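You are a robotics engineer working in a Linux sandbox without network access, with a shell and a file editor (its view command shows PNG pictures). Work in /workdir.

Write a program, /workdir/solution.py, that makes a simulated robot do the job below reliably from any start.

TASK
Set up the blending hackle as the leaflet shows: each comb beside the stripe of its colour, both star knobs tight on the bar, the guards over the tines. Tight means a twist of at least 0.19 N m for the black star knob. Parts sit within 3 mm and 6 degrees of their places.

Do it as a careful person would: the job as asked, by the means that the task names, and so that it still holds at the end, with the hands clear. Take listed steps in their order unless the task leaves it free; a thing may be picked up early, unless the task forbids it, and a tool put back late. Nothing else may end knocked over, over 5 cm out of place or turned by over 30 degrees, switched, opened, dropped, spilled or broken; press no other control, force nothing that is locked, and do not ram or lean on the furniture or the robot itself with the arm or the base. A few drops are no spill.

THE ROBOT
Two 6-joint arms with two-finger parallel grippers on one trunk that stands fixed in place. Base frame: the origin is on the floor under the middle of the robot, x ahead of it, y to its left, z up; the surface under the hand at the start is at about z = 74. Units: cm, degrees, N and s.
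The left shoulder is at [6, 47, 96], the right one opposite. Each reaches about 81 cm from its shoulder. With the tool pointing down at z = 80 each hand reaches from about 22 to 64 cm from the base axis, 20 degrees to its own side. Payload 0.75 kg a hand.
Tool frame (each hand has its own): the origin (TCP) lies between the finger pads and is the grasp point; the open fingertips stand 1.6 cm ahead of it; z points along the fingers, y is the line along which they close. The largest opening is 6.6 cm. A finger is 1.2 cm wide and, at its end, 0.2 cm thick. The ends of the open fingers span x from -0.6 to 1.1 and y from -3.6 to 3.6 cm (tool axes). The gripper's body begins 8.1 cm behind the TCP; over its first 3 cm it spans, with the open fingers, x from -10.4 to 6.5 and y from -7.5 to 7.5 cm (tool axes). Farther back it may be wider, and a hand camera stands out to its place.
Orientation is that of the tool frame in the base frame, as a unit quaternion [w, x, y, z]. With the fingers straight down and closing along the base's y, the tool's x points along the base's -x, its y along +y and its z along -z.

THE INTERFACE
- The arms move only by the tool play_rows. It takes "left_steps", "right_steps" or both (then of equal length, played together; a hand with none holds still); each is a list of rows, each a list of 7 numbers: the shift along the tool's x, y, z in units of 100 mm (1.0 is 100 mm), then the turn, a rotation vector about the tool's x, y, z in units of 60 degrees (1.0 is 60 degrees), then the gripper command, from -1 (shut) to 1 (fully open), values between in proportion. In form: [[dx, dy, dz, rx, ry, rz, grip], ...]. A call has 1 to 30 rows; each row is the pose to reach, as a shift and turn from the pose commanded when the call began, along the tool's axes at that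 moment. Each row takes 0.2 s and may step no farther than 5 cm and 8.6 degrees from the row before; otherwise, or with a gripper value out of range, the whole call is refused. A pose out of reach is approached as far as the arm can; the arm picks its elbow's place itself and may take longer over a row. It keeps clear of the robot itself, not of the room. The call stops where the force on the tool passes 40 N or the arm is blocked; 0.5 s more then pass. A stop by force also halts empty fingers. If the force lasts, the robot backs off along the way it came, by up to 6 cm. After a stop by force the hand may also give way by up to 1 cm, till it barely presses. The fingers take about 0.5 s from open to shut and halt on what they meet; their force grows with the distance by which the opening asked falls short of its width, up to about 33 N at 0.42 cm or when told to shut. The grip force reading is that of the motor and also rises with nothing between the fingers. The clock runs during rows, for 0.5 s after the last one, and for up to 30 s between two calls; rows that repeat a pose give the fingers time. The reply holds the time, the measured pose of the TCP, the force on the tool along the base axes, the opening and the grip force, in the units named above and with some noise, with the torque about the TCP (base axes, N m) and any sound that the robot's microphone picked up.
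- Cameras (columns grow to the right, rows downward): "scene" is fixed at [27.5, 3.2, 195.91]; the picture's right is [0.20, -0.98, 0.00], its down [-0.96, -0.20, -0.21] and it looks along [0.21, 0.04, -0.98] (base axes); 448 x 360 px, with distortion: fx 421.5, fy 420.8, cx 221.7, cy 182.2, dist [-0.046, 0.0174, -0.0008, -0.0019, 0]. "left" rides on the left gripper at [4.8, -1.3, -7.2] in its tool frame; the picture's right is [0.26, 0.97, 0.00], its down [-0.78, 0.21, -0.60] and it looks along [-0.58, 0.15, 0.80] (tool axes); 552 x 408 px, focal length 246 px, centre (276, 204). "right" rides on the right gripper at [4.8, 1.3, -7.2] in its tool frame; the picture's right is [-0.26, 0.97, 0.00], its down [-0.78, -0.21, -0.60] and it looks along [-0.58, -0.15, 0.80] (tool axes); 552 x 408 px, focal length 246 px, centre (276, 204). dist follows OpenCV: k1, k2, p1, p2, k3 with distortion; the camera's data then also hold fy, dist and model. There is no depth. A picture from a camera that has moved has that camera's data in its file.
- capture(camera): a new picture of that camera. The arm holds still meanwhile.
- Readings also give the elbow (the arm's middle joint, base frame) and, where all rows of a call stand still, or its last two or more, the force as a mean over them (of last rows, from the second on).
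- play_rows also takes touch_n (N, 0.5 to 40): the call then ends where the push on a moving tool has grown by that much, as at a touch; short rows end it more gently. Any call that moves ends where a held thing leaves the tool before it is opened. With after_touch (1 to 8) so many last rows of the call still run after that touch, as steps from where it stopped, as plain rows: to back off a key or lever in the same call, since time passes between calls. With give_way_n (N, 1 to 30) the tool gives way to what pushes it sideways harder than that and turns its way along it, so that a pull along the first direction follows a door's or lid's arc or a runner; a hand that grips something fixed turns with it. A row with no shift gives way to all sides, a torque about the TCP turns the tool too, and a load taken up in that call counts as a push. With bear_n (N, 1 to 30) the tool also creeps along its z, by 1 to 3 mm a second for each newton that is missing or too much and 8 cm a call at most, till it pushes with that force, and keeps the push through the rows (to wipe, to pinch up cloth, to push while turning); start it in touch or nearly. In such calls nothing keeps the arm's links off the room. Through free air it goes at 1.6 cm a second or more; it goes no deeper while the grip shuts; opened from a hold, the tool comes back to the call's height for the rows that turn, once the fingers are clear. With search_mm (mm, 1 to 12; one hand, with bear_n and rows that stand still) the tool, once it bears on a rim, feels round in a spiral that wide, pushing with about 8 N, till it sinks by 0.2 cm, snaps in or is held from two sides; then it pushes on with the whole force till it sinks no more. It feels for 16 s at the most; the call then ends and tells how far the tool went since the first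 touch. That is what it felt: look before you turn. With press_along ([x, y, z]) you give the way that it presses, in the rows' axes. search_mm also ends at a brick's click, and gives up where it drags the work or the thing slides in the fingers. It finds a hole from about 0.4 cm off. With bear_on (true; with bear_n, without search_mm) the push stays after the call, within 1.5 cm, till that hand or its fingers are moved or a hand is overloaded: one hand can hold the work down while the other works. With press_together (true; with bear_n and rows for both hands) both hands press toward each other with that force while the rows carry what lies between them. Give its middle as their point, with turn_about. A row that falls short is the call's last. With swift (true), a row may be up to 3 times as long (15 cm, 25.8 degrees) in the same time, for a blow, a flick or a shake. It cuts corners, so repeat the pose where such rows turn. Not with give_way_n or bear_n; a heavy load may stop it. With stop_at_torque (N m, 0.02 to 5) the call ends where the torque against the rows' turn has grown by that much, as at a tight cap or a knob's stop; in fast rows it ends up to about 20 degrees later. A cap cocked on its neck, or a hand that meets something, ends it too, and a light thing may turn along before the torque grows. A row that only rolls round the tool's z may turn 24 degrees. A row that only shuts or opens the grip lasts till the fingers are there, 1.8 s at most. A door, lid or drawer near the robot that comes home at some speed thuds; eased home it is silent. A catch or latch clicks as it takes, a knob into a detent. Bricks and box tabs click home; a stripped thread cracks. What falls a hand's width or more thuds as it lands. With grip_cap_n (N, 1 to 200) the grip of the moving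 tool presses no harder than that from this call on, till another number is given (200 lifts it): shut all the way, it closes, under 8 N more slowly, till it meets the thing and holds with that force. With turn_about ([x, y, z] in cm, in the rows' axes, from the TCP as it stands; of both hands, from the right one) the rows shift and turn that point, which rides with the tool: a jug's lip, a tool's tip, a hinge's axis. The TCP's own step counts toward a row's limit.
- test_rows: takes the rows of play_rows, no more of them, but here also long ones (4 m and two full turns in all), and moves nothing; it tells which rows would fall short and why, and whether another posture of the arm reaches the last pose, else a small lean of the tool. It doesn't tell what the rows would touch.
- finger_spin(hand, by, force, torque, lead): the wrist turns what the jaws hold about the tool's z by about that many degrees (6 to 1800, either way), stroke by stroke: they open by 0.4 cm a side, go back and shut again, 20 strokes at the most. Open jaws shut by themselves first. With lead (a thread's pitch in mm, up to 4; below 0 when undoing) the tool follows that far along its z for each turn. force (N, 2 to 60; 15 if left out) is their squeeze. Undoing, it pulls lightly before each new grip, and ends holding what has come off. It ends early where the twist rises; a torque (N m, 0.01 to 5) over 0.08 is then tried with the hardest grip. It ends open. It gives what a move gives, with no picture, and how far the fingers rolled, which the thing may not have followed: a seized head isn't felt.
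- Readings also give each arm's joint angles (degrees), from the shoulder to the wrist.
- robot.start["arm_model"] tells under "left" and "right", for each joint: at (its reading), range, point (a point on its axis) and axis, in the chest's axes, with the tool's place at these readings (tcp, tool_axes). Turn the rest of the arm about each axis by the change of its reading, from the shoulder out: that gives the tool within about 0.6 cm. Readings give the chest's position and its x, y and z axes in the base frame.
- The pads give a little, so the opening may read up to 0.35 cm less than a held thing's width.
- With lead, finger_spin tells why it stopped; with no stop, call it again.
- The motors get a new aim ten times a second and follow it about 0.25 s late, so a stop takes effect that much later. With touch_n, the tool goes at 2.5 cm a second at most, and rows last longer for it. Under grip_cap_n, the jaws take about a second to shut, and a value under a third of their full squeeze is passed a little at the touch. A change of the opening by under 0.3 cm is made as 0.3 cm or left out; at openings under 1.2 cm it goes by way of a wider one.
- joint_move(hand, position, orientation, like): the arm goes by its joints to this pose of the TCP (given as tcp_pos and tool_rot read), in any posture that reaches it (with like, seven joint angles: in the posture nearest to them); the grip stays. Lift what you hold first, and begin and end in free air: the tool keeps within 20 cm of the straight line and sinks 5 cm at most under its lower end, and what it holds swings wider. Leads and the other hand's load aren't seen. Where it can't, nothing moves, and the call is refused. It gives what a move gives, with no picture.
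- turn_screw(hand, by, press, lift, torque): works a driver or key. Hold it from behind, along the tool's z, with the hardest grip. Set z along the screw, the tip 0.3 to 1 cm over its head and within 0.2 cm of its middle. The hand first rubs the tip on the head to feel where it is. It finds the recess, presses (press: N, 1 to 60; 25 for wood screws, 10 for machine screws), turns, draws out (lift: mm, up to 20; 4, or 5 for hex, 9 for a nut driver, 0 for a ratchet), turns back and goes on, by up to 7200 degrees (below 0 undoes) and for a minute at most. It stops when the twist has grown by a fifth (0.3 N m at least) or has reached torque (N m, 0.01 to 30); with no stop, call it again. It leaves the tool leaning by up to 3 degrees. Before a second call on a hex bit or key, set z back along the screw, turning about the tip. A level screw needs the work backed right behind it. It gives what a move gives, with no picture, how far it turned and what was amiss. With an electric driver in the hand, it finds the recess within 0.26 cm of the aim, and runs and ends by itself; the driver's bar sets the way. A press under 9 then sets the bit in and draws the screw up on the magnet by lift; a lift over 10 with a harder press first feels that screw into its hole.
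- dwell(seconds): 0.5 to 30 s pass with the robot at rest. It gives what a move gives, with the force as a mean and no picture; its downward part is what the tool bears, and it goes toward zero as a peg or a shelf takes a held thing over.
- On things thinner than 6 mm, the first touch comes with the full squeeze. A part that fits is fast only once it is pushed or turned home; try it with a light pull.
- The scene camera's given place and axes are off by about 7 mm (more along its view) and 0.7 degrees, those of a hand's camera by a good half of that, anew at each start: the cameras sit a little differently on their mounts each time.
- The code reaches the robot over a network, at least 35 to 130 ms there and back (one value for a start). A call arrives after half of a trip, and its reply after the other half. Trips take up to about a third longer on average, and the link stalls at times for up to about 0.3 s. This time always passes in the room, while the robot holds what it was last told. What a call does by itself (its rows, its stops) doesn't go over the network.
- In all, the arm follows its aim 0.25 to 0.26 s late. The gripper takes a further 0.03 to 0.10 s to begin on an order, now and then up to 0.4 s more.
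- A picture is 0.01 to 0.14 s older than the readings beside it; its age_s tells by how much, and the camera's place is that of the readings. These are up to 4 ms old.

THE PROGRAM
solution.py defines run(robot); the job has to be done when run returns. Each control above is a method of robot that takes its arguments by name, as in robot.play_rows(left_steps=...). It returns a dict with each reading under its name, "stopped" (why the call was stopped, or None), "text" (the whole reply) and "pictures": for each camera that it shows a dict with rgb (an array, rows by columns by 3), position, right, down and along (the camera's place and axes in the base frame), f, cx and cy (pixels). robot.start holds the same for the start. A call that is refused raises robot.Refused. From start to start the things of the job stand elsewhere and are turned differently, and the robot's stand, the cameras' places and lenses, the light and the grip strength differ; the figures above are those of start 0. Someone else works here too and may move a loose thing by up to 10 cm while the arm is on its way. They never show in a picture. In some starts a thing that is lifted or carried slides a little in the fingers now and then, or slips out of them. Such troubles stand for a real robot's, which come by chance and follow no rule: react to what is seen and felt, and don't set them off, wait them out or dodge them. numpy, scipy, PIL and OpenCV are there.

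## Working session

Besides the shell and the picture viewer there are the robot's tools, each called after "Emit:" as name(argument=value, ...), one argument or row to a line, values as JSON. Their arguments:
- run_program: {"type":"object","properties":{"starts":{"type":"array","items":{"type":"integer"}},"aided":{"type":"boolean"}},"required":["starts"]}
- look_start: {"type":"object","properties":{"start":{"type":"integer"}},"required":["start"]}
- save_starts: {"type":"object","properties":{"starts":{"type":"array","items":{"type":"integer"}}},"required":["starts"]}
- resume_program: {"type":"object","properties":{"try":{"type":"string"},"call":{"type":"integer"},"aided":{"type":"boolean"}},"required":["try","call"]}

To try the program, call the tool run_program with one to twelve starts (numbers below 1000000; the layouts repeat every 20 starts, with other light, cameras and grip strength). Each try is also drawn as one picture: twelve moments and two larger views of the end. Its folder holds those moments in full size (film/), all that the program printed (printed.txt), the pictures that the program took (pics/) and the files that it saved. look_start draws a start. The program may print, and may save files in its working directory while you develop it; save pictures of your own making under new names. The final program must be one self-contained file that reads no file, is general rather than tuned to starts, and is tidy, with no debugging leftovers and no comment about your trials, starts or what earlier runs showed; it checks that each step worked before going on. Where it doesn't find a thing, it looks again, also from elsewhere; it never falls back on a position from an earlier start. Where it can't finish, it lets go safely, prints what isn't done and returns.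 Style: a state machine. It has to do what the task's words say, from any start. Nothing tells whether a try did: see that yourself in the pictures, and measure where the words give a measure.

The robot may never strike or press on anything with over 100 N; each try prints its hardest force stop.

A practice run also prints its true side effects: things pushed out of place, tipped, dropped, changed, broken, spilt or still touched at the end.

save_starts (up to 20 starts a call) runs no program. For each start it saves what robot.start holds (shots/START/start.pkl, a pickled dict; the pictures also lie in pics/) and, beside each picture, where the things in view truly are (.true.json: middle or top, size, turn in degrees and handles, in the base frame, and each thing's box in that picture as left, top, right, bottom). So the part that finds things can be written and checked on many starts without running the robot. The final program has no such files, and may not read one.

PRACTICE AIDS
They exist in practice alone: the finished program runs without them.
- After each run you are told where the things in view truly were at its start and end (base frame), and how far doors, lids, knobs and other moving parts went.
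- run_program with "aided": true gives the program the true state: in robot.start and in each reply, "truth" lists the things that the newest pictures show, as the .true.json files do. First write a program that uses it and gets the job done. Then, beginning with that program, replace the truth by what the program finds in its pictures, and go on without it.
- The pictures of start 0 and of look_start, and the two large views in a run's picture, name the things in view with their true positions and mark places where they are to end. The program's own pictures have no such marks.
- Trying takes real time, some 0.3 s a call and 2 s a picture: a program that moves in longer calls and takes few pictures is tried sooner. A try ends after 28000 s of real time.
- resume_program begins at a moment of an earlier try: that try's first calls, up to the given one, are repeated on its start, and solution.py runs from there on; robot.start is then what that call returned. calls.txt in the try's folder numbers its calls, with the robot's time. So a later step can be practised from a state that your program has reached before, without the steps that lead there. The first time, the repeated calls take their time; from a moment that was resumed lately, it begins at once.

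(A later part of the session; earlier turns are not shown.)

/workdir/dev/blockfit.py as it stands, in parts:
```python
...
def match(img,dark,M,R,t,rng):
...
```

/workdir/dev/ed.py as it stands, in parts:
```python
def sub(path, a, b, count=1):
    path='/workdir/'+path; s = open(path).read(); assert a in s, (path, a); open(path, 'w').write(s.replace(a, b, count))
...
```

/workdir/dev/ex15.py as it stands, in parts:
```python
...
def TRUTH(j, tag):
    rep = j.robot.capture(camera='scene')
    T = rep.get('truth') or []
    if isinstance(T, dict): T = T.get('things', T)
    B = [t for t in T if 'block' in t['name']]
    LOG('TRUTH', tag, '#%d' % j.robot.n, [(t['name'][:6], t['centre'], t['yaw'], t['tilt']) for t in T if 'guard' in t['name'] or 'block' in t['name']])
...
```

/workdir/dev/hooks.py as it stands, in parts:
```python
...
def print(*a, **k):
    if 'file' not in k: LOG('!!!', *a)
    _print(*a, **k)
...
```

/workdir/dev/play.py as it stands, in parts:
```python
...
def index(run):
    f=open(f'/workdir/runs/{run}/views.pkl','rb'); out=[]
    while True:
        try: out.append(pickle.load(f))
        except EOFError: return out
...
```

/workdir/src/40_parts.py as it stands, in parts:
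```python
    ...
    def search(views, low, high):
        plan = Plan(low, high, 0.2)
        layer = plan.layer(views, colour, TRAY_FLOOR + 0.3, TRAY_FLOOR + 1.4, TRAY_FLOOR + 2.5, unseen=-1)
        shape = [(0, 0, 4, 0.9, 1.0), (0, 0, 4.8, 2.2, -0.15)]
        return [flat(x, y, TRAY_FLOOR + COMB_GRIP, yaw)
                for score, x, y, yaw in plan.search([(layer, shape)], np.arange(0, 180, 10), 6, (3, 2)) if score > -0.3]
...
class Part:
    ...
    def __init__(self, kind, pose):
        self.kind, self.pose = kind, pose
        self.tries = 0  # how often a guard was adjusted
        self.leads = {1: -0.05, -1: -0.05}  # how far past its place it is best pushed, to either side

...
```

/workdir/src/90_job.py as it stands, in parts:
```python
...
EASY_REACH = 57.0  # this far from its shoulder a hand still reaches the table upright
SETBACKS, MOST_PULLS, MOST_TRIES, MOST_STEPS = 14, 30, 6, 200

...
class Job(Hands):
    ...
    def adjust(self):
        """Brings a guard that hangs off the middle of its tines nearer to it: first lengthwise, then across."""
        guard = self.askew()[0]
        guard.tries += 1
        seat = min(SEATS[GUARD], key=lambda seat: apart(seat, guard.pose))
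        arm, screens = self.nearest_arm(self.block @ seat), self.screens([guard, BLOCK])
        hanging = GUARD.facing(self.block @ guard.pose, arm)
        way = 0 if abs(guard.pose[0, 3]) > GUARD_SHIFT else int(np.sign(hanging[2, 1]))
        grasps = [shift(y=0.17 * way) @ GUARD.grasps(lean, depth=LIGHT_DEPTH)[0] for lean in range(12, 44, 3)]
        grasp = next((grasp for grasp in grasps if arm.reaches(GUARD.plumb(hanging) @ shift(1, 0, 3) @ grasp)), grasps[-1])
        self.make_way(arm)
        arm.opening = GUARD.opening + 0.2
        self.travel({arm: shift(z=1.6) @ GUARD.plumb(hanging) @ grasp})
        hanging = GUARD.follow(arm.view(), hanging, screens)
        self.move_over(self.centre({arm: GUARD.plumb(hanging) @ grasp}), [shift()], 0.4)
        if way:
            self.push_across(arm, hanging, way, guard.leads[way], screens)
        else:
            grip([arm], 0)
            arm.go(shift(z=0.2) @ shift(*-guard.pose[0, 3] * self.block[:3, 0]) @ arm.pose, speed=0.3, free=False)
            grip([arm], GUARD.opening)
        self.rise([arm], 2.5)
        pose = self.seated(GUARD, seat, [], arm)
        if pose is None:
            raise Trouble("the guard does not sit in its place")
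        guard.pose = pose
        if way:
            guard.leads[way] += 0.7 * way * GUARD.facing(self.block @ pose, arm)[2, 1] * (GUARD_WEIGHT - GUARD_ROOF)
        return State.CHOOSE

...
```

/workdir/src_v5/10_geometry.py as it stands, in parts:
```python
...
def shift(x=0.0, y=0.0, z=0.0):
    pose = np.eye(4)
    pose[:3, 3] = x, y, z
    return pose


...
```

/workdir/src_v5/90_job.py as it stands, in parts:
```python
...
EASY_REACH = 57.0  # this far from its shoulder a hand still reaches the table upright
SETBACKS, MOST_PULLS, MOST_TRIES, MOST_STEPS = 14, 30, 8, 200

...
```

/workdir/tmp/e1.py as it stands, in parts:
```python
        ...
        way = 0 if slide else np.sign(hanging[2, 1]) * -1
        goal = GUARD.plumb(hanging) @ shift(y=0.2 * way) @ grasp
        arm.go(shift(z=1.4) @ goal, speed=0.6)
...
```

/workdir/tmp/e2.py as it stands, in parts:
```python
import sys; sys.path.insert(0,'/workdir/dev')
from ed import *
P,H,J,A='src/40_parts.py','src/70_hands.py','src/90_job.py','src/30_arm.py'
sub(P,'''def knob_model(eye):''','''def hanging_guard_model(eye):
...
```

```bash
cd /workdir && cat > tmp/lg2.py <<'E'
import re,sys
for l in open(f'/workdir/runs/{sys.argv[1]}/log.txt'):
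    l=l.rstrip()
    m=re.match(r'TRUTH (\S+) (?:free )?#(\d+) (.*)',l)
    if m:
        T=eval(m[3]); print('   TRUTH',m[1],[t[3] for t in T if 'tine' in t[0] and t[1][2]>84])
    elif 'FOLLOW' in l: print('  follow',re.search(r'share (\S+)',l)[1],'tips',re.sub(r'\s+',' ',l[l.index('tips')+5:]),end='')
    elif 'CONFIRM' in l: print('  seen',re.search(r'shares (\[.*?\])',l)[1],end='')
    elif re.search('TROUBLE|ADJUST|Error|!!!',l): print(' ',re.sub(r'\s+',' ',l)[-70:],end='')
E
python tmp/lg2.py 032_start216
```

```text
  seen [1.]   TRUTH 0 [10]
  follow 0.97 tips [-0.33 -0.15 0.63]  follow 0.97 tips [-0.07 -0.23 -1.28]  seen [0.92]   adjust ADJUST way -1 leads [-0.05 0.01] now x 0.04 roll -5.0   TRUTH 1 [5]
  follow 0.95 tips [ 0.02 -0.18 0.83]  follow 0.97 tips [-0.09 -0.22 -1.18]  seen [0.94]   adjust ADJUST way -1 leads [-0.05 0.04] now x 0.05 roll -2.5   TRUTH 2 [3]
  follow 1.00 tips [-0.2 -0.34 0.57]  follow 0.94 tips [ 0.11 -0.01 -0.82]  seen [0.98]   adjust ADJUST way -1 leads [-0.05 0.03] now x 0.06 roll 0.9   TRUTH 3 [0]
  follow 0.85 tips [-0.01 -0.1 0.68]  seen [0.97]   adjust ADJUST way 0 leads [-0.05 0.03] now x 0.04 roll -8.9   TRUTH 4 [8]
  follow 0.92 tips [-0.08 -0.32 0.63]  follow 0.90 tips [ 0.07 -0.01 -0.99]  seen [0.96]   adjust ADJUST way -1 leads [-0.05 0.03] now x 0.04 roll -0.3   TRUTH 5 [1]
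  follow 0.77 tips [-0.17 -0.18 0.61]  seen [0.93]   adjust ADJUST way 0 leads [-0.05 0.03] now x 0.02 roll -9.0   TRUTH 6 [9]
  follow 0.97 tips [-0.08 -0.21 0.61]  follow 0.95 tips [ 0.1 -0.08 -0.88]  seen [0.91]   adjust ADJUST way -1 leads [-0.05 0.07] now x 0.01 roll -3.1   TRUTH 7 [4]
  seen [1.]   TRUTH 8 [8, 4]
  follow 0.96 tips [-0.32 -0.03 0.37]  follow 0.94 tips [ 0.17 0.26 -0.93]  seen [0.97]   adjust ADJUST way 1 leads [-0.13 -0.05] now x -0.19 roll -6.9   TRUTH 9 [6, 3]
  follow 0.95 tips [-0.03 -0.28 0.71]  follow 0.96 tips [-0.05 -0.09 -1.18]  seen [1.]   adjust ADJUST way -1 leads [-0.13 -0.09] now x -0.17 roll 3.4   TRUTH 10 [4, 3]
  follow 0.99 tips [-0.11 0.13 0.67]  follow 0.94 tips [ 0.01 0.27 -1.03]  seen [1.]   adjust ADJUST way 1 leads [-0.09 -0.09] now x -0.16 roll 3.6   TRUTH 11 [4, 3]
  follow 1.00 tips [-0.08 -0.02 0.54]  follow 0.95 tips [-0.02 0.33 -1.01]  seen [1.]   adjust ADJUST way 1 leads [-0.07 -0.09] now x -0.20 roll 1.4   TRUTH 12 [2, 3]
  follow 0.85 tips [ 0.04 -0.1 0.69]  seen [1.]   adjust ADJUST way 0 leads [-0.07 -0.09] now x -0.00 roll 1.5   TRUTH 13 [1, 3]
  follow 1.00 tips [-0.03 -0.02 0.89]  seen [0.97]   adjust ADJUST way 0 leads [-0.07 -0.09] now x 0.02 roll -10.2   TRUTH 14 [10, 3]
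  follow 0.96 tips [-0.22 -0.35 0.52]  follow 0.97 tips [ 0.09 -0.01 -0.86]  seen [0.96]   adjust ADJUST way -1 leads [-0.05 0.06] now x 0.02 roll 1.2   TRUTH 15 [10, 0]
  follow 0.84 tips [ 0.02 -0.19 0.7 ]  seen [0.86]   adjust ADJUST way 0 leads [-0.05 0.06] now x 0.01 roll -7.2   TRUTH 16 [10, 7]
  follow 0.99 tips [-0.08 -0.23 0.61]  follow 0.96 tips [-0.08 -0.15 -0.97]  seen [0.97]   adjust ADJUST way -1 leads [-0.05 0.04] now x 0.02 roll 1.7   TRUTH 17 [10, 2]
  follow 0.85 tips [ 0.08 -0.1 0.75]  seen [0.93]   adjust ADJUST way 0 leads [-0.05 0.04] now x 0.06 roll 0.4   TRUTH 18 [10, 1]
  follow 0.81 tips [-0.15 -0.09 0.63]  seen [0.96]   adjust ADJUST way 0 leads [-0.05 0.04] now x -0.01 roll -9.1   TRUTH 19 [10, 9]
  follow 0.97 tips [-0.04 -0.13 0.72]  follow 0.97 tips [ 0.01 -0. -0.86]  seen [0.86]   adjust ADJUST way -1 leads [-0.05 0.1 ] now x -0.00 roll -5.1   TRUTH 20 [10, 5]
  follow 0.97 tips [-0.15 -0.39 0.61]  follow 0.95 tips [ 0.05 0. -1.01]  seen [0.93]   adjust ADJUST way -1 leads [-0.05 0.11] now x 0.03 roll -0.8   TRUTH 21 [10, 1]
```

```bash
cd /workdir && python - <<'E'
import sys; sys.path.insert(0,'/workdir/dev')
from ed import *
J='src/90_job.py'
sub(J,'shift(y=0.17 * way)','shift(y=0.2 * way)')
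sub(J,'guard.leads[way] += 0.7 * way','guard.leads[way] += 0.5 * way')
sub(J,'MOST_TRIES, MOST_STEPS = 14, 30, 6, 200','MOST_TRIES, MOST_STEPS = 14, 30, 8, 200')
sub('src/40_parts.py','{1: -0.05, -1: -0.05}','{1: -0.04, -1: -0.04}')
E
./build.sh dev "STOP = lambda j, s: j.setbacks > 7 or max(a.reply['clock'] for a in j.arms) > 2400" && rm -rf src_v6 && cp -r src src_v6 && cat dev/sum.sh && df -h /workdir | tail -1
```

```text
#!/bin/bash
# sum.sh 'glob' [from state regex] : the main events of runs
for d in /workdir/runs/$1; do echo "#### $(basename $d)"; grep -E "^===|!!!|STOP|SOUND|EXC|Error|TIGHT " $d/log.txt | grep -v "CHOOSE\|stop_at_torque" | sed 's/  */ /g; s/\[ /[/g; s/ t[0-9]* real.*//; s/=== /|/; s/|COMB #/c/; s/|TOW #/t/' | cut -c1-110 | head -${2:-60} | tr '\n' ' ' | sed 's/|CALIBRATE #0 |SURVEY #0 //'; echo; done
/dev/vda        252G   14G   68G  18% /
```

Emit:
run_program(
  starts=[300,301,302,303,304,310,311,312,313,314,315,317],
)

```text
start 300: the program ran to its end; ended at 1493 s after 848 calls; force stops 0; side effects: none; picture: runs/033_start300/film.png
truly, at the start (base frame, cm): hackle block middle [55.4, -0.4, 76.8], turned -6.0 degrees; fine blue comb middle [67.7, 37.6, 79.2], turned 63.0 degrees; fine blue comb middle [56.2, 35.3, 79.2], turned 127.0 degrees; fine blue comb middle [43.9, 28.5, 79.2], turned -96.0 degrees; fine blue comb middle [65.0, 26.8, 79.2], turned -91.0 degrees; coarse red comb middle [62.3, 34.9, 79.2], turned -95.0 degrees; coarse red comb middle [49.0, 38.6, 79.2], turned -115.0 degrees; coarse red comb middle [49.7, 28.6, 79.2], turned 145.0 degrees; coarse red comb middle [40.5, 36.9, 79.2], turned 72.0 degrees; clamp bar middle [53.7, -22.5, 75.9], turned -8.0 degrees; tine guard middle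 [53.0, -28.5, 76.6], turned -8.0 degrees; tine guard middle [51.5, -32.9, 76.6], turned -8.0 degrees; black star knob middle [37.7, -40.6, 75.5], turned 33.0 degrees; black star knob middle [43.0, -37.0, 75.5], turned -31.0 degrees; hackle bar tray middle [52.6, -31.0, 74.6], turned -98.0 degrees; hackle comb tray middle [53.3, 35.5, 74.6], turned -93.0 degrees
truly, at the end (base frame, cm): hackle block middle [40.6, -0.2, 76.8], turned -89.0 degrees; fine blue comb middle [42.4, -2.4, 81.0], turned 91.0 degrees; fine blue comb middle [42.5, -6.8, 81.0], turned -89.0 degrees; coarse red comb middle [38.8, 6.6, 81.0], turned -89.0 degrees; coarse red comb middle [38.9, -2.5, 81.0], turned 91.0 degrees; coarse red comb middle [38.8, 2.1, 81.0], turned 91.0 degrees; coarse red comb middle [39.0, -6.9, 81.0], turned 91.0 degrees; clamp bar middle [40.6, -0.3, 78.2], turned 91.0 degrees; tine guard middle [38.9, -0.2, 85.0], turned 91.0 degrees; tine guard middle [42.3, -0.1, 85.0], turned 91.0 degrees; black star knob middle [40.8, -12.4, 79.7], turned 27.0 degrees; black star knob middle [40.4, 12.0, 79.7], turned -108.0 degrees; hackle bar tray middle [52.6, -31.0, 74.6], turned -98.0 degrees; hackle comb tray middle [53.3, 35.5, 74.6], turned -93.0 degrees
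tighten: the knob is not tight yet
The hackle is set up.

start 301: the program ran to its end; ended at 1492 s after 813 calls; force stops 0; side effects: none; picture: runs/033_start301/film.png
truly, at the start (base frame, cm): hackle block middle [45.2, 0.8, 76.8], turned -137.0 degrees; fine blue comb middle [54.6, 41.1, 79.2], turned 21.0 degrees; fine blue comb middle [48.9, 32.5, 79.2], turned -44.0 degrees; fine blue comb middle [30.5, 27.4, 79.2], turned -58.0 degrees; fine blue comb middle [56.2, 25.0, 79.2], turned 85.0 degrees; coarse red comb middle [54.5, 36.7, 79.2], turned -12.0 degrees; coarse red comb middle [39.3, 40.9, 79.2], turned -106.0 degrees; coarse red comb middle [36.6, 25.2, 79.2], turned 107.0 degrees; coarse red comb middle [30.2, 37.0, 79.2], turned 38.0 degrees; clamp bar middle [43.7, -24.5, 75.9], turned -7.0 degrees; tine guard middle [43.0, -30.5, 76.6], turned -7.0 degrees; tine guard middle [42.4, -36.0, 76.6], turned -7.0 degrees; black star knob middle [33.6, -38.9, 75.5], turned 45.0 degrees; black star knob middle [38.4, -41.3, 75.5], turned 30.0 degrees; hackle comb tray middle [43.2, 33.7, 74.6], turned -86.0 degrees; hackle bar tray middle [42.8, -33.0, 74.6], turned -97.0 degrees
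truly, at the end (base frame, cm): hackle block middle [36.8, 1.4, 76.8], turned -107.0 degrees; fine blue comb middle [39.1, 3.1, 81.0], turned -107.0 degrees; fine blue comb middle [37.8, -1.3, 81.0], turned -107.0 degrees; fine blue comb middle [36.5, -5.5, 81.0], turned -107.0 degrees; fine blue comb middle [40.4, 7.3, 81.0], turned 73.0 degrees; coarse red comb middle [37.2, 8.3, 81.0], turned -107.0 degrees; coarse red comb middle [34.6, -0.3, 81.0], turned -107.0 degrees; coarse red comb middle [35.9, 4.1, 81.0], turned 73.0 degrees; coarse red comb middle [33.2, -4.6, 81.0], turned -107.0 degrees; clamp bar middle [36.9, 1.5, 78.2], turned 73.0 degrees; tine guard middle [35.2, 1.8, 85.0], turned 74.0 degrees; tine guard middle [38.4, 0.8, 85.0], turned 73.0 degrees; black star knob middle [40.4, 13.1, 79.7], turned -30.0 degrees; black star knob middle [33.3, -10.3, 79.7], turned 108.0 degrees; hackle bar tray middle [42.8, -33.0, 74.6], turned -97.0 degrees; hackle comb tray middle [43.2, 33.7, 74.6], turned -86.0 degrees
The hackle is set up.

start 302: the program ran to its end; ended at 1615 s after 924 calls; force stops 1, the hardest at 40 N; side effects: none; picture: runs/033_start302/film.png
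truly, at the start (base frame, cm): hackle block middle [54.4, 2.8, 76.8], turned -165.0 degrees; fine blue comb middle [63.6, 38.5, 79.2], turned 171.0 degrees; fine blue comb middle [57.7, 26.6, 79.2], turned 125.0 degrees; fine blue comb middle [50.0, 18.6, 79.2], turned -3.0 degrees; fine blue comb middle [67.4, 18.6, 79.2], turned -82.0 degrees; coarse red comb middle [64.0, 27.6, 79.2], turned -92.0 degrees; coarse red comb middle [55.6, 34.9, 79.2], turned -170.0 degrees; coarse red comb middle [62.6, 19.5, 79.2], turned -12.0 degrees; coarse red comb middle [50.6, 29.8, 79.2], turned -21.0 degrees; clamp bar middle [57.0, -26.8, 75.9], turned -13.0 degrees; tine guard middle [62.7, -32.0, 76.5], turned 170.0 degrees; tine guard middle [54.4, -38.0, 76.6], turned -13.0 degrees; black star knob middle [40.4, -39.8, 75.5], turned -103.0 degrees; black star knob middle [58.0, -43.8, 75.5], turned -23.0 degrees; hackle bar tray middle [55.1, -35.1, 74.6], turned -103.0 degrees
truly, at the end (base frame, cm): hackle block middle [41.5, -2.3, 76.8], turned -87.0 degrees; fine blue comb middle [43.1, 0.0, 81.0], turned 93.0 degrees; fine blue comb middle [43.3, -4.5, 81.0], turned 93.0 degrees; fine blue comb middle [43.5, -9.0, 81.0], turned -87.0 degrees; fine blue comb middle [42.9, 4.5, 81.0], turned -87.0 degrees; coarse red comb middle [39.7, -0.2, 81.0], turned -87.0 degrees; coarse red comb middle [39.9, -4.7, 81.0], turned 93.0 degrees; coarse red comb middle [39.5, 4.3, 81.0], turned -87.0 degrees; coarse red comb middle [40.1, -9.1, 81.0], turned -87.0 degrees; clamp bar middle [41.6, -2.4, 78.2], turned 93.0 degrees; tine guard middle [39.8, -2.5, 85.0], turned -87.0 degrees; tine guard middle [43.2, -2.1, 85.0], turned 93.0 degrees; black star knob middle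 [40.9, 9.9, 79.7], turned 148.0 degrees; black star knob middle [42.1, -14.5, 79.7], turned 40.0 degrees; hackle comb tray middle [53.2, 26.9, 74.6], turned -87.0 degrees; hackle bar tray middle [55.1, -35.1, 74.6], turned -103.0 degrees
The hackle is set up.

start 303: the program ran to its end; ended at 1416 s after 773 calls; force stops 0; side effects: none; picture: runs/033_start303/film.png
truly, at the start (base frame, cm): hackle block middle [52.0, 1.2, 76.8], turned -85.0 degrees; fine blue comb middle [55.2, 37.1, 79.2], turned -17.0 degrees; fine blue comb middle [45.3, 33.7, 79.2], turned -66.0 degrees; fine blue comb middle [33.8, 32.9, 79.2], turned -41.0 degrees; fine blue comb middle [53.7, 26.3, 79.2], turned 175.0 degrees; coarse red comb middle [54.5, 32.7, 79.2], turned 154.0 degrees; coarse red comb middle [51.3, 42.0, 79.2], turned 1.0 degrees; coarse red comb middle [44.1, 27.8, 79.2], turned -67.0 degrees; coarse red comb middle [36.4, 37.8, 79.2], turned 77.0 degrees; clamp bar middle [50.7, -24.8, 75.9], turned 2.0 degrees; tine guard middle [50.9, -30.8, 76.6], turned 2.0 degrees; tine guard middle [51.0, -36.3, 76.6], turned 2.0 degrees; black star knob middle [35.8, -42.4, 75.5], turned 25.0 degrees; black star knob middle [52.4, -40.8, 75.5], turned -4.0 degrees; hackle comb tray middle [48.2, 34.5, 74.6], turned -100.0 degrees; hackle bar tray middle [50.9, -33.3, 74.6], turned -88.0 degrees
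truly, at the end (base frame, cm): hackle block middle [41.5, 0.6, 76.8], turned -92.0 degrees; fine blue comb middle [43.3, 2.7, 81.0], turned -92.0 degrees; fine blue comb middle [42.9, -6.2, 81.0], turned -93.0 degrees; fine blue comb middle [43.1, -1.8, 81.0], turned -92.0 degrees; fine blue comb middle [43.5, 7.2, 81.0], turned 88.0 degrees; coarse red comb middle [40.1, 7.4, 81.0], turned 88.0 degrees; coarse red comb middle [39.9, 2.8, 81.0], turned -92.0 degrees; coarse red comb middle [39.7, -1.6, 81.0], turned -92.0 degrees; coarse red comb middle [39.5, -6.1, 81.0], turned 88.0 degrees; clamp bar middle [41.5, 0.6, 78.2], turned 88.0 degrees; tine guard middle [39.7, 0.6, 85.0], turned 88.0 degrees; tine guard middle [43.2, 0.4, 85.0], turned 87.0 degrees; black star knob middle [42.0, 12.8, 79.7], turned -57.0 degrees; black star knob middle [41.0, -11.6, 79.7], turned 14.0 degrees; hackle comb tray middle [48.2, 34.5, 74.6], turned -100.0 degrees; hackle bar tray middle [50.9, -33.3, 74.6], turned -88.0 degrees
bar: the fingers can't get at the bar
bar: the fingers can't get at the bar
tighten: the knob is not tight yet
The hackle is set up.

start 304: the program ran to its end; ended at 1486 s after 805 calls; force stops 0; side effects: none; picture: runs/033_start304/film.png
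truly, at the start (base frame, cm): hackle block middle [51.9, 5.6, 76.8], turned -14.0 degrees; fine blue comb middle [55.2, 42.9, 79.2], turned -180.0 degrees; fine blue comb middle [50.8, 35.3, 79.2], turned -119.0 degrees; fine blue comb middle [32.5, 29.4, 79.2], turned 96.0 degrees; fine blue comb middle [60.4, 24.7, 79.2], turned -18.0 degrees; coarse red comb middle [59.1, 29.9, 79.2], turned -44.0 degrees; coarse red comb middle [40.7, 40.0, 79.2], turned -163.0 degrees; coarse red comb middle [41.6, 24.5, 79.2], turned 84.0 degrees; coarse red comb middle [35.0, 35.3, 79.2], turned 89.0 degrees; clamp bar middle [52.6, -23.1, 75.9], turned 11.0 degrees; tine guard middle [49.2, -31.1, 76.6], turned -6.0 degrees; tine guard middle [43.5, -35.9, 76.5], turned 178.0 degrees; black star knob middle [34.4, -47.6, 75.3], turned -178.0 degrees; black star knob middle [45.5, -42.7, 75.5], turned -156.0 degrees; hackle bar tray middle [48.9, -33.6, 74.6], turned -96.0 degrees; hackle comb tray middle [46.7, 32.0, 74.6], turned -93.0 degrees
truly, at the end (base frame, cm): hackle block middle [38.5, -1.2, 76.8], turned -79.0 degrees; fine blue comb middle [39.8, 1.2, 81.0], turned 101.0 degrees; fine blue comb middle [40.6, -3.2, 81.0], turned 101.0 degrees; fine blue comb middle [41.5, -7.6, 81.0], turned 101.0 degrees; fine blue comb middle [38.9, 5.7, 81.0], turned -79.0 degrees; coarse red comb middle [35.5, 5.1, 81.0], turned -79.0 degrees; coarse red comb middle [37.2, -3.7, 81.0], turned 101.0 degrees; coarse red comb middle [36.4, 0.7, 81.0], turned 101.0 degrees; coarse red comb middle [38.1, -8.2, 81.0], turned 101.0 degrees; clamp bar middle [38.6, -1.2, 78.2], turned 101.0 degrees; tine guard middle [36.8, -1.7, 85.0], turned 101.0 degrees; tine guard middle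 [40.2, -1.0, 85.0], turned -79.0 degrees; black star knob middle [40.8, -13.2, 79.7], turned -47.0 degrees; black star knob middle [36.2, 10.7, 79.7], turned 179.0 degrees; hackle comb tray middle [46.7, 32.0, 74.6], turned -93.0 degrees; hackle bar tray middle [48.9, -33.6, 74.6], turned -96.0 degrees
knob: the knob lies otherwise than it seemed
stage: the knob lies otherwise than it seemed
The hackle is set up.

start 310: the program ran to its end; ended at 1761 s after 963 calls; force stops 4, the hardest at 45 N; side effects: none; picture: runs/033_start310/film.png
truly, at the start (base frame, cm): hackle block middle [56.8, -4.6, 76.8], turned 20.0 degrees; fine blue comb middle [58.3, 41.0, 79.2], turned -96.0 degrees; fine blue comb middle [51.2, 29.1, 79.2], turned -96.0 degrees; fine blue comb middle [39.5, 25.7, 79.2], turned 141.0 degrees; fine blue comb middle [63.1, 21.8, 79.2], turned -32.0 degrees; coarse red comb middle [66.2, 36.4, 79.2], turned 95.0 degrees; coarse red comb middle [48.1, 41.1, 79.2], turned 172.0 degrees; coarse red comb middle [55.6, 23.8, 79.2], turned -88.0 degrees; coarse red comb middle [39.2, 31.0, 79.2], turned -143.0 degrees; clamp bar middle [54.6, -24.2, 75.9], turned -5.0 degrees; tine guard middle [54.1, -30.2, 76.6], turned -5.0 degrees; tine guard middle [53.7, -35.7, 76.6], turned -5.0 degrees; black star knob middle [47.2, -46.4, 75.1], turned -12.0 degrees; black star knob middle [59.5, -43.5, 75.5], turned 128.0 degrees; hackle bar tray middle [53.9, -32.7, 74.6], turned -95.0 degrees
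truly, at the end (base frame, cm): hackle block middle [38.9, 1.3, 76.8], turned -92.0 degrees; fine blue comb middle [40.7, 3.4, 81.0], turned -92.0 degrees; fine blue comb middle [40.5, -1.0, 81.0], turned -91.0 degrees; fine blue comb middle [40.4, -5.6, 81.0], turned 88.0 degrees; fine blue comb middle [40.9, 7.9, 81.0], turned -92.0 degrees; coarse red comb middle [37.5, 8.1, 81.0], turned 88.0 degrees; coarse red comb middle [37.2, -0.9, 81.0], turned 88.0 degrees; coarse red comb middle [37.4, 3.6, 81.0], turned -92.0 degrees; coarse red comb middle [37.0, -5.3, 81.0], turned 88.0 degrees; clamp bar middle [39.0, 1.4, 78.2], turned 88.0 degrees; tine guard middle [37.2, 1.4, 85.0], turned 88.0 degrees; tine guard middle [40.6, 1.1, 85.0], turned 88.0 degrees; black star knob middle [39.4, 13.5, 79.7], turned 20.0 degrees; black star knob middle [38.4, -10.9, 79.7], turned -101.0 degrees; hackle comb tray middle [51.7, 31.9, 74.6], turned -93.0 degrees; hackle bar tray middle [54.0, -32.6, 74.6], turned -95.0 degrees
stage: the knob lies otherwise than it seemed
stage: the knob is not where it was
bar: the left arm was stopped: stopped in row 1 (right hand): the force on the tool passed its limit at 45 N (the readings are from after the stop); the commanded pose is now the measured one
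The hackle is set up.

start 311: the program ran to its end; ended at 1441 s after 785 calls; force stops 0; side effects: none; picture: runs/033_start311/film.png
truly, at the start (base frame, cm): hackle block middle [41.7, -5.2, 76.8], turned -29.0 degrees; fine blue comb middle [51.2, 41.3, 79.2], turned 152.0 degrees; fine blue comb middle [41.4, 37.5, 79.2], turned 66.0 degrees; fine blue comb middle [36.9, 26.3, 79.2], turned 64.0 degrees; fine blue comb middle [51.3, 27.2, 79.2], turned 167.0 degrees; coarse red comb middle [48.5, 33.0, 79.2], turned 8.0 degrees; coarse red comb middle [38.1, 44.7, 79.2], turned 18.0 degrees; coarse red comb middle [45.5, 26.7, 79.2], turned 106.0 degrees; coarse red comb middle [31.6, 30.0, 79.2], turned -93.0 degrees; clamp bar middle [42.3, -26.5, 75.9], turned -5.0 degrees; tine guard middle [39.1, -32.5, 76.6], turned 1.0 degrees; tine guard middle [39.2, -38.0, 76.6], turned 1.0 degrees; black star knob middle [33.9, -46.0, 75.5], turned 120.0 degrees; black star knob middle [47.0, -42.4, 75.5], turned -111.0 degrees; hackle bar tray middle [39.2, -35.0, 74.6], turned -89.0 degrees; hackle comb tray middle [38.9, 35.0, 74.6], turned -83.0 degrees
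truly, at the end (base frame, cm): hackle block middle [36.9, -4.0, 76.8], turned -66.0 degrees; fine blue comb middle [37.6, -1.3, 81.0], turned 114.0 degrees; fine blue comb middle [41.2, -9.4, 81.0], turned -66.0 degrees; fine blue comb middle [39.4, -5.3, 81.0], turned 115.0 degrees; fine blue comb middle [35.7, 2.9, 81.0], turned 114.0 degrees; coarse red comb middle [32.6, 1.4, 81.0], turned -66.0 degrees; coarse red comb middle [36.3, -6.7, 81.0], turned -66.0 degrees; coarse red comb middle [34.5, -2.6, 81.0], turned 115.0 degrees; coarse red comb middle [38.1, -10.8, 81.0], turned -65.0 degrees; clamp bar middle [36.9, -4.1, 78.2], turned 114.0 degrees; tine guard middle [39.1, -32.5, 76.6], turned 1.0 degrees; tine guard middle [39.2, -38.0, 76.6], turned 1.0 degrees; black star knob middle [31.9, 7.1, 79.7], turned 3.0 degrees; black star knob middle [41.9, -15.1, 79.7], turned -88.0 degrees; hackle bar tray middle [39.2, -35.0, 74.6], turned -89.0 degrees; hackle comb tray middle [38.9, 35.0, 74.6], turned -83.0 degrees
guard: the fingers can't get at the guard
guard: the fingers can't get at the guard
guard: the fingers can't get at the guard
guard: the fingers can't get at the guard
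guard: the fingers can't get at the guard
guard: the fingers can't get at the guard
guard: the fingers can't get at the guard
guard: the fingers can't get at the guard

start 312: the program ran to its end; ended at 1572 s after 885 calls; force stops 0; side effects: none; picture: runs/033_start312/film.png
truly, at the start (base frame, cm): hackle block middle [47.9, -4.6, 76.8], turned -148.0 degrees; fine blue comb middle [54.9, 39.2, 79.2], turned 40.0 degrees; fine blue comb middle [41.1, 27.9, 79.2], turned 21.0 degrees; fine blue comb middle [31.8, 23.3, 79.2], turned 48.0 degrees; fine blue comb middle [57.0, 25.8, 79.2], turned 136.0 degrees; coarse red comb middle [53.1, 31.3, 79.2], turned 130.0 degrees; coarse red comb middle [41.7, 36.1, 79.2], turned -118.0 degrees; coarse red comb middle [47.0, 25.2, 79.2], turned 82.0 degrees; coarse red comb middle [37.4, 34.1, 79.2], turned -94.0 degrees; clamp bar middle [41.4, -19.4, 74.6], turned -169.0 degrees; tine guard middle [47.5, -31.2, 76.6], turned -2.0 degrees; tine guard middle [44.5, -41.7, 76.6], turned -5.0 degrees; black star knob middle [29.5, -42.8, 75.5], turned 72.0 degrees; black star knob middle [35.3, -45.2, 75.5], turned -169.0 degrees; hackle comb tray middle [44.3, 29.3, 74.6], turned -90.0 degrees; hackle bar tray middle [44.7, -38.7, 74.6], turned -95.0 degrees
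truly, at the end (base frame, cm): hackle block middle [35.8, -1.1, 76.8], turned -108.0 degrees; fine blue comb middle [38.2, 0.4, 81.0], turned -108.0 degrees; fine blue comb middle [36.8, -3.8, 81.0], turned -108.0 degrees; fine blue comb middle [35.3, -8.1, 81.0], turned 72.0 degrees; fine blue comb middle [39.5, 4.7, 81.0], turned 72.0 degrees; coarse red comb middle [36.3, 5.8, 81.0], turned 72.0 degrees; coarse red comb middle [33.5, -2.8, 81.0], turned 72.0 degrees; coarse red comb middle [34.9, 1.5, 81.0], turned 72.0 degrees; coarse red comb middle [32.1, -7.1, 81.0], turned -108.0 degrees; clamp bar middle [35.9, -1.1, 78.2], turned -108.0 degrees; tine guard middle [47.5, -31.3, 76.6], turned -2.0 degrees; tine guard middle [40.9, -28.3, 78.0], turned 61.0 degrees; black star knob middle [39.6, 10.4, 79.7], turned -156.0 degrees; black star knob middle [32.0, -12.7, 79.7], turned -25.0 degrees; hackle bar tray middle [44.7, -38.7, 74.6], turned -95.0 degrees; hackle comb tray middle [44.3, 29.3, 74.6], turned -90.0 degrees
guard: the right arm was stopped: stopped in row 5 (right hand): the held thing left the tool; the commanded pose is now the measured one
guard: the right arm was stopped: stopped in row 12 (right hand): the held thing left the tool; the commanded pose is now the measured one
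guard: the fingers can't get at the guard
guard: the guard is not where it was
guard: the guard is not where it was
guard: the guard is not where it was
guard: the guard is not where it was
guard: the fingers can't get at the guard

start 313: the program ran to its end; ended at 1486 s after 823 calls; force stops 0; side effects: none; picture: runs/033_start313/film.png
truly, at the start (base frame, cm): hackle block middle [48.4, -13.9, 76.8], turned -178.0 degrees; fine blue comb middle [63.2, 37.5, 79.2], turned -172.0 degrees; fine blue comb middle [47.4, 31.0, 79.2], turned 32.0 degrees; fine blue comb middle [44.1, 21.2, 79.2], turned -19.0 degrees; fine blue comb middle [64.4, 24.2, 79.2], turned 74.0 degrees; coarse red comb middle [56.4, 25.5, 79.2], turned 159.0 degrees; coarse red comb middle [51.5, 36.8, 79.2], turned 100.0 degrees; coarse red comb middle [54.7, 18.9, 79.2], turned 67.0 degrees; coarse red comb middle [40.5, 29.7, 79.2], turned 16.0 degrees; clamp bar middle [45.2, -24.1, 75.9], turned -178.0 degrees; tine guard middle [48.1, -33.0, 76.6], turned 5.0 degrees; tine guard middle [48.6, -38.5, 76.6], turned 5.0 degrees; black star knob middle [43.4, -50.5, 75.1], turned -56.0 degrees; black star knob middle [57.4, -41.8, 75.5], turned 143.0 degrees; hackle comb tray middle [49.4, 26.4, 74.6], turned -87.0 degrees; hackle bar tray middle [48.4, -35.5, 74.6], turned -85.0 degrees
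truly, at the end (base frame, cm): hackle block middle [39.0, -6.1, 76.8], turned 113.0 degrees; fine blue comb middle [36.5, -4.7, 81.0], turned 113.0 degrees; fine blue comb middle [40.0, -13.0, 81.0], turned -67.0 degrees; fine blue comb middle [38.3, -8.9, 81.0], turned -67.0 degrees; fine blue comb middle [34.8, -0.6, 81.0], turned 113.0 degrees; coarse red comb middle [38.0, 0.7, 81.0], turned 113.0 degrees; coarse red comb middle [43.2, -11.7, 81.0], turned -67.0 degrees; clamp bar middle [39.1, -6.1, 78.2], turned -67.0 degrees; tine guard middle [37.5, -6.8, 85.0], turned 112.0 degrees; tine guard middle [40.5, -5.5, 85.0], turned 113.0 degrees; black star knob middle [43.7, -17.4, 79.7], turned 109.0 degrees; black star knob middle [34.3, 5.2, 79.7], turned -32.0 degrees; hackle bar tray middle [48.4, -35.9, 74.6], turned -85.0 degrees; hackle comb tray middle [49.8, 26.4, 74.6], turned -87.0 degrees
knob: the knob lies otherwise than it seemed
Not done: 1 x bar not fitted

start 314: the program ran to its end; ended at 1500 s after 860 calls; force stops 0; side effects: none; picture: runs/033_start314/film.png
truly, at the start (base frame, cm): hackle block middle [45.4, -8.6, 76.8], turned -45.0 degrees; fine blue comb middle [48.1, 33.9, 79.2], turned -120.0 degrees; fine blue comb middle [37.5, 24.7, 79.2], turned -76.0 degrees; fine blue comb middle [32.3, 14.8, 79.2], turned -55.0 degrees; fine blue comb middle [47.4, 16.2, 79.2], turned 6.0 degrees; coarse red comb middle [48.6, 21.1, 79.2], turned -78.0 degrees; coarse red comb middle [38.6, 33.3, 79.2], turned -176.0 degrees; coarse red comb middle [41.8, 18.8, 79.2], turned -34.0 degrees; coarse red comb middle [32.6, 31.4, 79.2], turned 169.0 degrees; clamp bar middle [44.9, -31.3, 75.9], turned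 5.0 degrees; tine guard middle [47.1, -38.8, 76.6], turned 8.0 degrees; tine guard middle [45.9, -42.7, 76.6], turned 5.0 degrees; black star knob middle [34.2, -47.8, 75.5], turned -120.0 degrees; black star knob middle [53.0, -49.9, 75.5], turned -39.0 degrees; hackle bar tray middle [45.6, -39.7, 74.6], turned -85.0 degrees; hackle comb tray middle [42.9, 24.3, 74.6], turned -88.0 degrees
truly, at the end (base frame, cm): hackle block middle [37.2, -6.2, 76.8], turned -66.0 degrees; fine blue comb middle [37.9, -3.5, 81.0], turned 114.0 degrees; fine blue comb middle [41.5, -11.8, 81.0], turned -67.0 degrees; fine blue comb middle [36.0, 0.6, 81.0], turned -66.0 degrees; coarse red comb middle [32.9, -0.8, 81.0], turned -66.0 degrees; coarse red comb middle [38.3, -13.1, 81.0], turned 114.0 degrees; coarse red comb middle [34.7, -4.9, 81.0], turned -66.0 degrees; coarse red comb middle [36.5, -9.0, 81.0], turned 113.0 degrees; clamp bar middle [37.2, -6.3, 78.2], turned 114.0 degrees; tine guard middle [35.6, -7.0, 85.0], turned 114.0 degrees; tine guard middle [38.8, -5.6, 85.0], turned 114.0 degrees; black star knob middle [32.3, 5.0, 79.7], turned 147.0 degrees; black star knob middle [42.1, -17.4, 79.7], turned 119.0 degrees; hackle comb tray middle [42.9, 24.3, 74.6], turned -88.0 degrees; hackle bar tray middle [45.7, -39.7, 74.6], turned -85.0 degrees
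comb: the fingers can't get at the red comb
The hackle is set up.

start 315: the program ran to its end; ended at 1540 s after 859 calls; force stops 0; side effects: none; picture: runs/033_start315/film.png
truly, at the start (base frame, cm): hackle block middle [41.9, -11.7, 76.8], turned -15.0 degrees; fine blue comb middle [57.1, 32.7, 79.2], turned -27.0 degrees; fine blue comb middle [45.9, 29.5, 79.2], turned 137.0 degrees; fine blue comb middle [33.0, 20.6, 79.2], turned 154.0 degrees; fine blue comb middle [56.1, 22.5, 79.2], turned 123.0 degrees; coarse red comb middle [51.3, 25.2, 79.2], turned 68.0 degrees; coarse red comb middle [41.9, 39.7, 79.2], turned -39.0 degrees; coarse red comb middle [44.5, 19.4, 79.2], turned -85.0 degrees; coarse red comb middle [34.0, 28.8, 79.2], turned -26.0 degrees; clamp bar middle [39.9, -28.7, 75.9], turned 15.0 degrees; tine guard middle [45.4, -35.8, 76.6], turned 1.0 degrees; tine guard middle [50.9, -40.5, 76.5], turned -8.0 degrees; black star knob middle [31.6, -47.3, 75.5], turned 153.0 degrees; black star knob middle [47.1, -47.9, 75.5], turned -91.0 degrees; hackle bar tray middle [45.5, -38.3, 74.6], turned -89.0 degrees; hackle comb tray middle [43.3, 30.1, 74.6], turned -99.0 degrees
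truly, at the end (base frame, cm): hackle block middle [36.6, -3.9, 76.8], turned -68.0 degrees; fine blue comb middle [37.4, -1.2, 81.0], turned -68.0 degrees; fine blue comb middle [39.1, -5.4, 81.0], turned 112.0 degrees; fine blue comb middle [40.7, -9.6, 81.0], turned 111.0 degrees; fine blue comb middle [35.7, 2.9, 81.0], turned 112.0 degrees; coarse red comb middle [32.6, 1.7, 81.0], turned 112.0 degrees; coarse red comb middle [37.6, -10.8, 81.0], turned -69.0 degrees; coarse red comb middle [34.2, -2.5, 81.0], turned -68.0 degrees; coarse red comb middle [35.9, -6.6, 81.0], turned -69.0 degrees; clamp bar middle [36.7, -3.9, 78.2], turned 112.0 degrees; tine guard middle [38.2, -3.2, 85.0], turned 112.0 degrees; tine guard middle [35.0, -4.5, 85.0], turned 112.0 degrees; black star knob middle [32.1, 7.4, 79.7], turned 103.0 degrees; black star knob middle [41.1, -15.3, 79.7], turned -15.0 degrees; hackle comb tray middle [43.3, 30.1, 74.6], turned -99.0 degrees; hackle bar tray middle [45.5, -38.3, 74.6], turned -89.0 degrees
stage: the knob is not where it was
guard: the right arm was stopped: stopped in row 6 (right hand): the held thing left the tool; the commanded pose is now the measured one
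The hackle is set up.

start 317: the program ran to its end; ended at 1738 s after 1002 calls; force stops 0; side effects: none; picture: runs/033_start317/film.png
truly, at the start (base frame, cm): hackle block middle [53.4, -10.8, 76.8], turned 49.0 degrees; fine blue comb middle [68.4, 33.2, 79.2], turned -82.0 degrees; fine blue comb middle [53.4, 26.2, 79.2], turned -86.0 degrees; fine blue comb middle [50.4, 19.3, 79.2], turned -108.0 degrees; fine blue comb middle [66.4, 22.8, 79.2], turned -58.0 degrees; coarse red comb middle [60.0, 27.2, 79.2], turned 115.0 degrees; coarse red comb middle [56.9, 33.6, 79.2], turned 14.0 degrees; coarse red comb middle [57.2, 18.2, 79.2], turned -86.0 degrees; coarse red comb middle [47.7, 28.5, 79.2], turned 66.0 degrees; clamp bar middle [57.5, -35.4, 75.9], turned 178.0 degrees; tine guard middle [54.3, -42.5, 76.6], turned -11.0 degrees; tine guard middle [49.3, -46.8, 76.4], turned -23.0 degrees; black star knob middle [36.9, -50.8, 75.5], turned 19.0 degrees; black star knob middle [54.5, -55.1, 75.5], turned -160.0 degrees; hackle bar tray middle [53.8, -44.9, 74.6], turned -101.0 degrees; hackle comb tray middle [53.4, 26.2, 74.6], turned -87.0 degrees
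truly, at the end (base frame, cm): hackle block middle [39.4, -3.9, 76.8], turned 91.0 degrees; fine blue comb middle [37.7, -1.7, 81.0], turned -89.0 degrees; fine blue comb middle [37.8, -10.7, 81.0], turned -89.0 degrees; fine blue comb middle [37.8, -6.2, 81.0], turned -89.0 degrees; fine blue comb middle [37.6, 2.8, 81.0], turned -89.0 degrees; coarse red comb middle [41.1, -1.6, 81.0], turned 91.0 degrees; coarse red comb middle [41.1, -6.1, 81.0], turned -89.0 degrees; coarse red comb middle [41.0, 2.8, 81.0], turned -89.0 degrees; coarse red comb middle [41.2, -10.7, 81.0], turned 91.0 degrees; clamp bar middle [39.5, -3.8, 78.2], turned -89.0 degrees; tine guard middle [37.7, -4.2, 85.0], turned 91.0 degrees; tine guard middle [41.1, -3.8, 85.0], turned 90.0 degrees; black star knob middle [39.2, 8.3, 79.7], turned -35.0 degrees; black star knob middle [39.6, -16.1, 79.7], turned -88.0 degrees; hackle comb tray middle [53.6, 26.2, 74.6], turned -87.0 degrees; hackle bar tray middle [53.8, -44.8, 74.6], turned -101.0 degrees
The hackle is set up.
```

```bash
cd /workdir && for s in 300 301 302 303 304 310 313 314 315 317; do echo "## $s"; grep -E "ADJUST way|CONFIRM guard" runs/033_start$s/log.txt | sed -E 's/.*CONFIRM guard (\w+) shares (\[[^]]*\]).*views [0-9]+ \[ *([-0-9.]+) +([-0-9.]+) +([-0-9.]+) +([-0-9.]+).*/\1\2 x\3 r\6;/; s/.*ADJUST way ([-0-9]+).*/<\1>/' | tr '\n' ' '; echo; done
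```

```text
## 300
True[0.97] x-0.23 r-8.46; True[0.91] x-0.29 r4.93; <0> True[0.98] x-0.14 r-9.15; <0> True[0.92] x-0.16 r0.98; <1> True[0.94] x-0.07 r-0.75; True[0.96] x-0.13 r0.91; True[0.98] x-0.08 r-0.35; 
## 301
True[0.96] x0.05 r0.13; True[1.] x0.05 r3.6; True[1.] x0.13 r3.47; <1> True[0.89] x0.13 r-0.; True[0.99] x0.12 r3.89; True[0.96] x0.12 r-1.3; <1> True[0.99] x0.17 r-2.63; True[0.98] x0.14 r-0.78; 
## 302
True[0.94] x-0.12 r-10.91; True[0.94] x-0.12 r-6.88; <1> True[0.85] x-0.15 r-1.11; <1> True[0.81] x0.01 r-7.36; True[0.89] x0.05 r-2.15; <1> True[0.93] x-0.09 r-2.54; True[0.93] x0.02 r-1.42; 
## 303
True[0.97] x0.06 r-2.12; True[0.98] x-0.08 r-4.01; True[0.99] x0.12 r3.03; <1> True[1.] x0.12 r2.5; True[0.96] x0.11 r3.; 
## 304
True[1.] x0.1 r2.1; True[0.93] x0.09 r1.33; True[0.96] x0.11 r1.71; True[1.] x0.1 r1.16; 
## 310
True[0.98] x0.05 r3.5; True[0.96] x0.16 r0.88; <1> True[0.98] x-0.06 r2.63; True[1.] x0.12 r0.62; True[0.99] x-0.01 r2.2; 
## 313
True[0.98] x0.04 r-3.13; True[1.] x-0.07 r1.2; True[0.98] x-0.06 r1.25; True[0.98] x0.02 r-3.17; 
## 314
True[0.89] x-0.02 r-4.31; True[0.96] x-0.01 r-2.18; <-1> True[0.96] x0. r-1.5; True[0.93] x-0.01 r-1.57; True[0.83] x0.03 r5.99; True[0.87] x0.04 r-4.73; <-1> True[0.79] x0.03 r1.39; <1> True[0.94] x-0.02 r-0.56; True[0.97] x0.02 r1.23; 
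## 315
True[0.95] x0.12 r10.84; True[0.97] x-0.12 r-8.55; <1> True[0.96] x-0.11 r-4.51; <1> True[0.96] x-0.12 r-1.13; <1> True[0.93] x-0.14 r-2.12; False[0. 0.] x0.22 r2.94; True[0.79] x-0.09 r1.87; True[0.96] x-0.11 r-1.03; True[0.99] x-0.08 r1.06; 
## 317
True[0.93] x-0.14 r-7.41; True[0.88] x0.14 r2.86; <1> True[0.71 0.98] x0.07 r1.36; True[0.81] x-0.04 r-0.18; True[0.92] x0.14 r3.62; True[0.85] x0.13 r2.61; <1> True[0.87] x-0.02 r4.06; True[0.92] x0.14 r4.26; True[0.87] x0.16 r-0.59; <1> True[0.88] x-0.17 r-9.96; <1> True[0.84] x-0.14 r-7.59; <-1> True[0.86] x-0.17 r6.85; <-1> True[0.96] x-0.18 r7.14; <1> True[0.96] x-0.18 r7.7; <1> True[0.85] x-0.19 r1.7; <1> True[0.91] x-0.19 r0.54; True[0.93] x0.13 r1.97; 
```

```bash
cd /workdir && n=$(grep -n "=== GUARD" runs/033_start311/log.txt | head -1 | cut -d: -f1); sed -n "$n,$((n+8))p" runs/033_start311/log.txt | cut -c1-200; grep -A8 "spot.*guard" runs/033_start311/log.txt | head -24 | cut -c1-150; echo ------; n=$(grep -n "=== GUARD" runs/033_start312/log.txt | head -1 | cut -d: -f1); sed -n "$n,$((n+22))p" runs/033_start312/log.txt | cut -c1-220; echo -----; grep -n "left the tool" runs/033_start31[25]/log.txt | cut -c1-100
```

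```text
=== GUARD #656 t1255 real 1608
    #657 t1260 r rows 22 tip [ 32.59 -38.52  80.82] miss [ 0.13 -0.04  0.13] lean 12 w 3.88 F [1.8, 0.4, 4.8] 
  sight #658r share 0.97 n 146 guard [ 38.59 -38.24  77.68] yaw 1 tilt 0 off [-0.31  0.08 -0.39  0.04  0.09 -0.21]
!!! guard: the fingers can't get at the guard
=== CHOOSE #658 t1260 real 1611
  askew   
=== GUARD #658 t1260 real 1611
!!! guard: the fingers can't get at the guard
=== RECOVER #658 t1260 real 1611
  spot  share 0.00 n 82 guard edge 17.4 
      [ 38.9  -38.31  78.07] yaw 1 tilt 2 0.98 94
      [ 38.74 -32.93  78.16] yaw 1 tilt 3 0.99 92
      [ 32.19 -38.26  77.66] yaw 1 tilt 5 0.83 48
      [23.01 32.58 77.72] yaw 97 tilt 5 0.48 35
      [39.7   1.5  76.54] yaw 150 tilt 4 0.00 82
      [31.65 46.3  77.92] yaw 7 tilt 2 0.69 82
      -> 2
  spot  share 1.00 n 26 knob edge 17.4 
--
  spot  share 0.53 n 42 guard edge 17.4 
      [ 38.72 -38.16  77.86] yaw 1 tilt 1 0.99 115
      [ 38.62 -32.7   77.82] yaw 1 tilt 0 0.99 120
      [ 38.72 -38.17  77.88] yaw 1 tilt 1 1.00 116
      [ 38.62 -32.7   77.8 ] yaw 1 tilt 0 0.99 120
      [ 30.95 -32.79  77.43] yaw 1 tilt 8 0.90 46
      [ 32.09 -38.42  77.32] yaw 1 tilt 10 0.85 51
      [ 44.05 -32.6   77.82] yaw 1 tilt 1 0.71 55
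      [22.38 36.22 77.71] yaw 97 tilt 4 0.53 42
--
  spot  share 0.41 n 32 guard edge 17.4 
      [ 38.58 -32.7   77.73] yaw 1 tilt 1 0.99 128
      [ 38.73 -38.11  77.67] yaw 1 tilt 1 1.00 115
      [ 38.72 -38.12  77.68] yaw 1 tilt 1 1.00 115
------
=== GUARD #679 t1256 real 1560
    #680 t1260 r rows 18 tip [ 37.61 -41.04  80.52] miss [ 0.22 -0.01  0.25] lean 12 w 3.88 F [1.6, 0.0, 4.4] 
  sight #681r share 0.99 n 151 guard [ 43.75 -41.66  77.71] yaw 175 tilt 0 off [ 0.03  0.02  0.06 -0.06 -0.04 -0.05]
    #682 grip r 2.9 -> 2.89 0.0
    #683 t1263 r rows 6 tip [ 38.36 -41.16  75.93] miss [ 0.08 -0.03  0.  ] lean 12 w 2.89 F [1.1, 0.1, 4.6] 
    #684 grip r 0.0 -> 1.48 24.1
#685 STOP play_rows {} clock: 1265.8
!!! guard: the right arm was stopped: stopped in row 5 (right hand): the held thing left the tool; the commanded pose is now the measured one
=== RECOVER #685 t1266 real 1566
    #686 grip r 2.3 -> 2.32 0.1
    #687 t1268 r rows 5 tip [ 38.06 -41.22  81.88] miss [-0.23 -0.06 -0.35] lean 12 w 2.32 F [1.0, 0.4, -7.6] 
=== SURVEY #687 t1268 real 1568
    #688 t1272 r rows 12 tip [ 29.01 -34.99 105.71] miss [ 0.01  0.01 -0.29] lean 10 w 2.32 F [1.9, 0.6, -4.7] 
    #689 t1273 l rows 5 tip [ 32.42  33.82 103.17] miss [-0.21  0.41 -0.1 ] lean 10 w 6.57 F [-3.7, 2.3, -1.5] 
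    #689 t1273 r rows 5 tip [ 32.48 -33.44 103.32] miss [-0.16 -0.03  0.04] lean 10 w 6.57 F [-5.8, -4.0, -4.4] 
  see_tray #690l share 1.00 n 207 [43.52 29.26 75.3 ] yaw -0 tilt 0 surprise 0
  see_tray #691r share 0.99 n 282 [ 43.98 -38.58  75.27] yaw -5 tilt 0 surprise 0
    #692 t1277 l rows 15 tip [ 45.52  50.54 101.32] miss [-0.12  0.13  0.04] lean 0 w 6.57 F [-7.6, -1.2, -3.7] 
    #692 t1277 r rows 15 tip [ 45.61 -50.24 101.38] miss [-0.02  0.17  0.11] lean 0 w 6.57 F [-8.2, 0.4, -4.3] 
  see_tray #693l share 0.77 n 219 [43.57 29.32 75.43] yaw -0 tilt 0 surprise 1
  see_block #693l share 1.00 n 47 [35.08 -1.08 77.6 ] yaw -108 tilt 0 surprise 1 resid [ 0.43  0.01 -0.07 -0.3  -1.33 -0.44]
  see_tray #694r share 0.90 n 293 [ 44.18 -38.58  75.48] yaw -5 tilt 1 surprise 2
  see_block #694r share 0.97 n 84 [35.07 -1.1  77.6 ] yaw -108 tilt 0 surprise 0 resid [-0.08 -0.04 -0.03 -0.9   0.45 -0.37]
-----
runs/033_start312/log.txt:962:!!! guard: the right arm was stopped: stopped in row 5 (right hand): t
runs/033_start312/log.txt:1030:!!! guard: the right arm was stopped: stopped in row 12 (right hand):
runs/033_start315/log.txt:1183:!!! guard: the right arm was stopped: stopped in row 6 (right hand): 
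```

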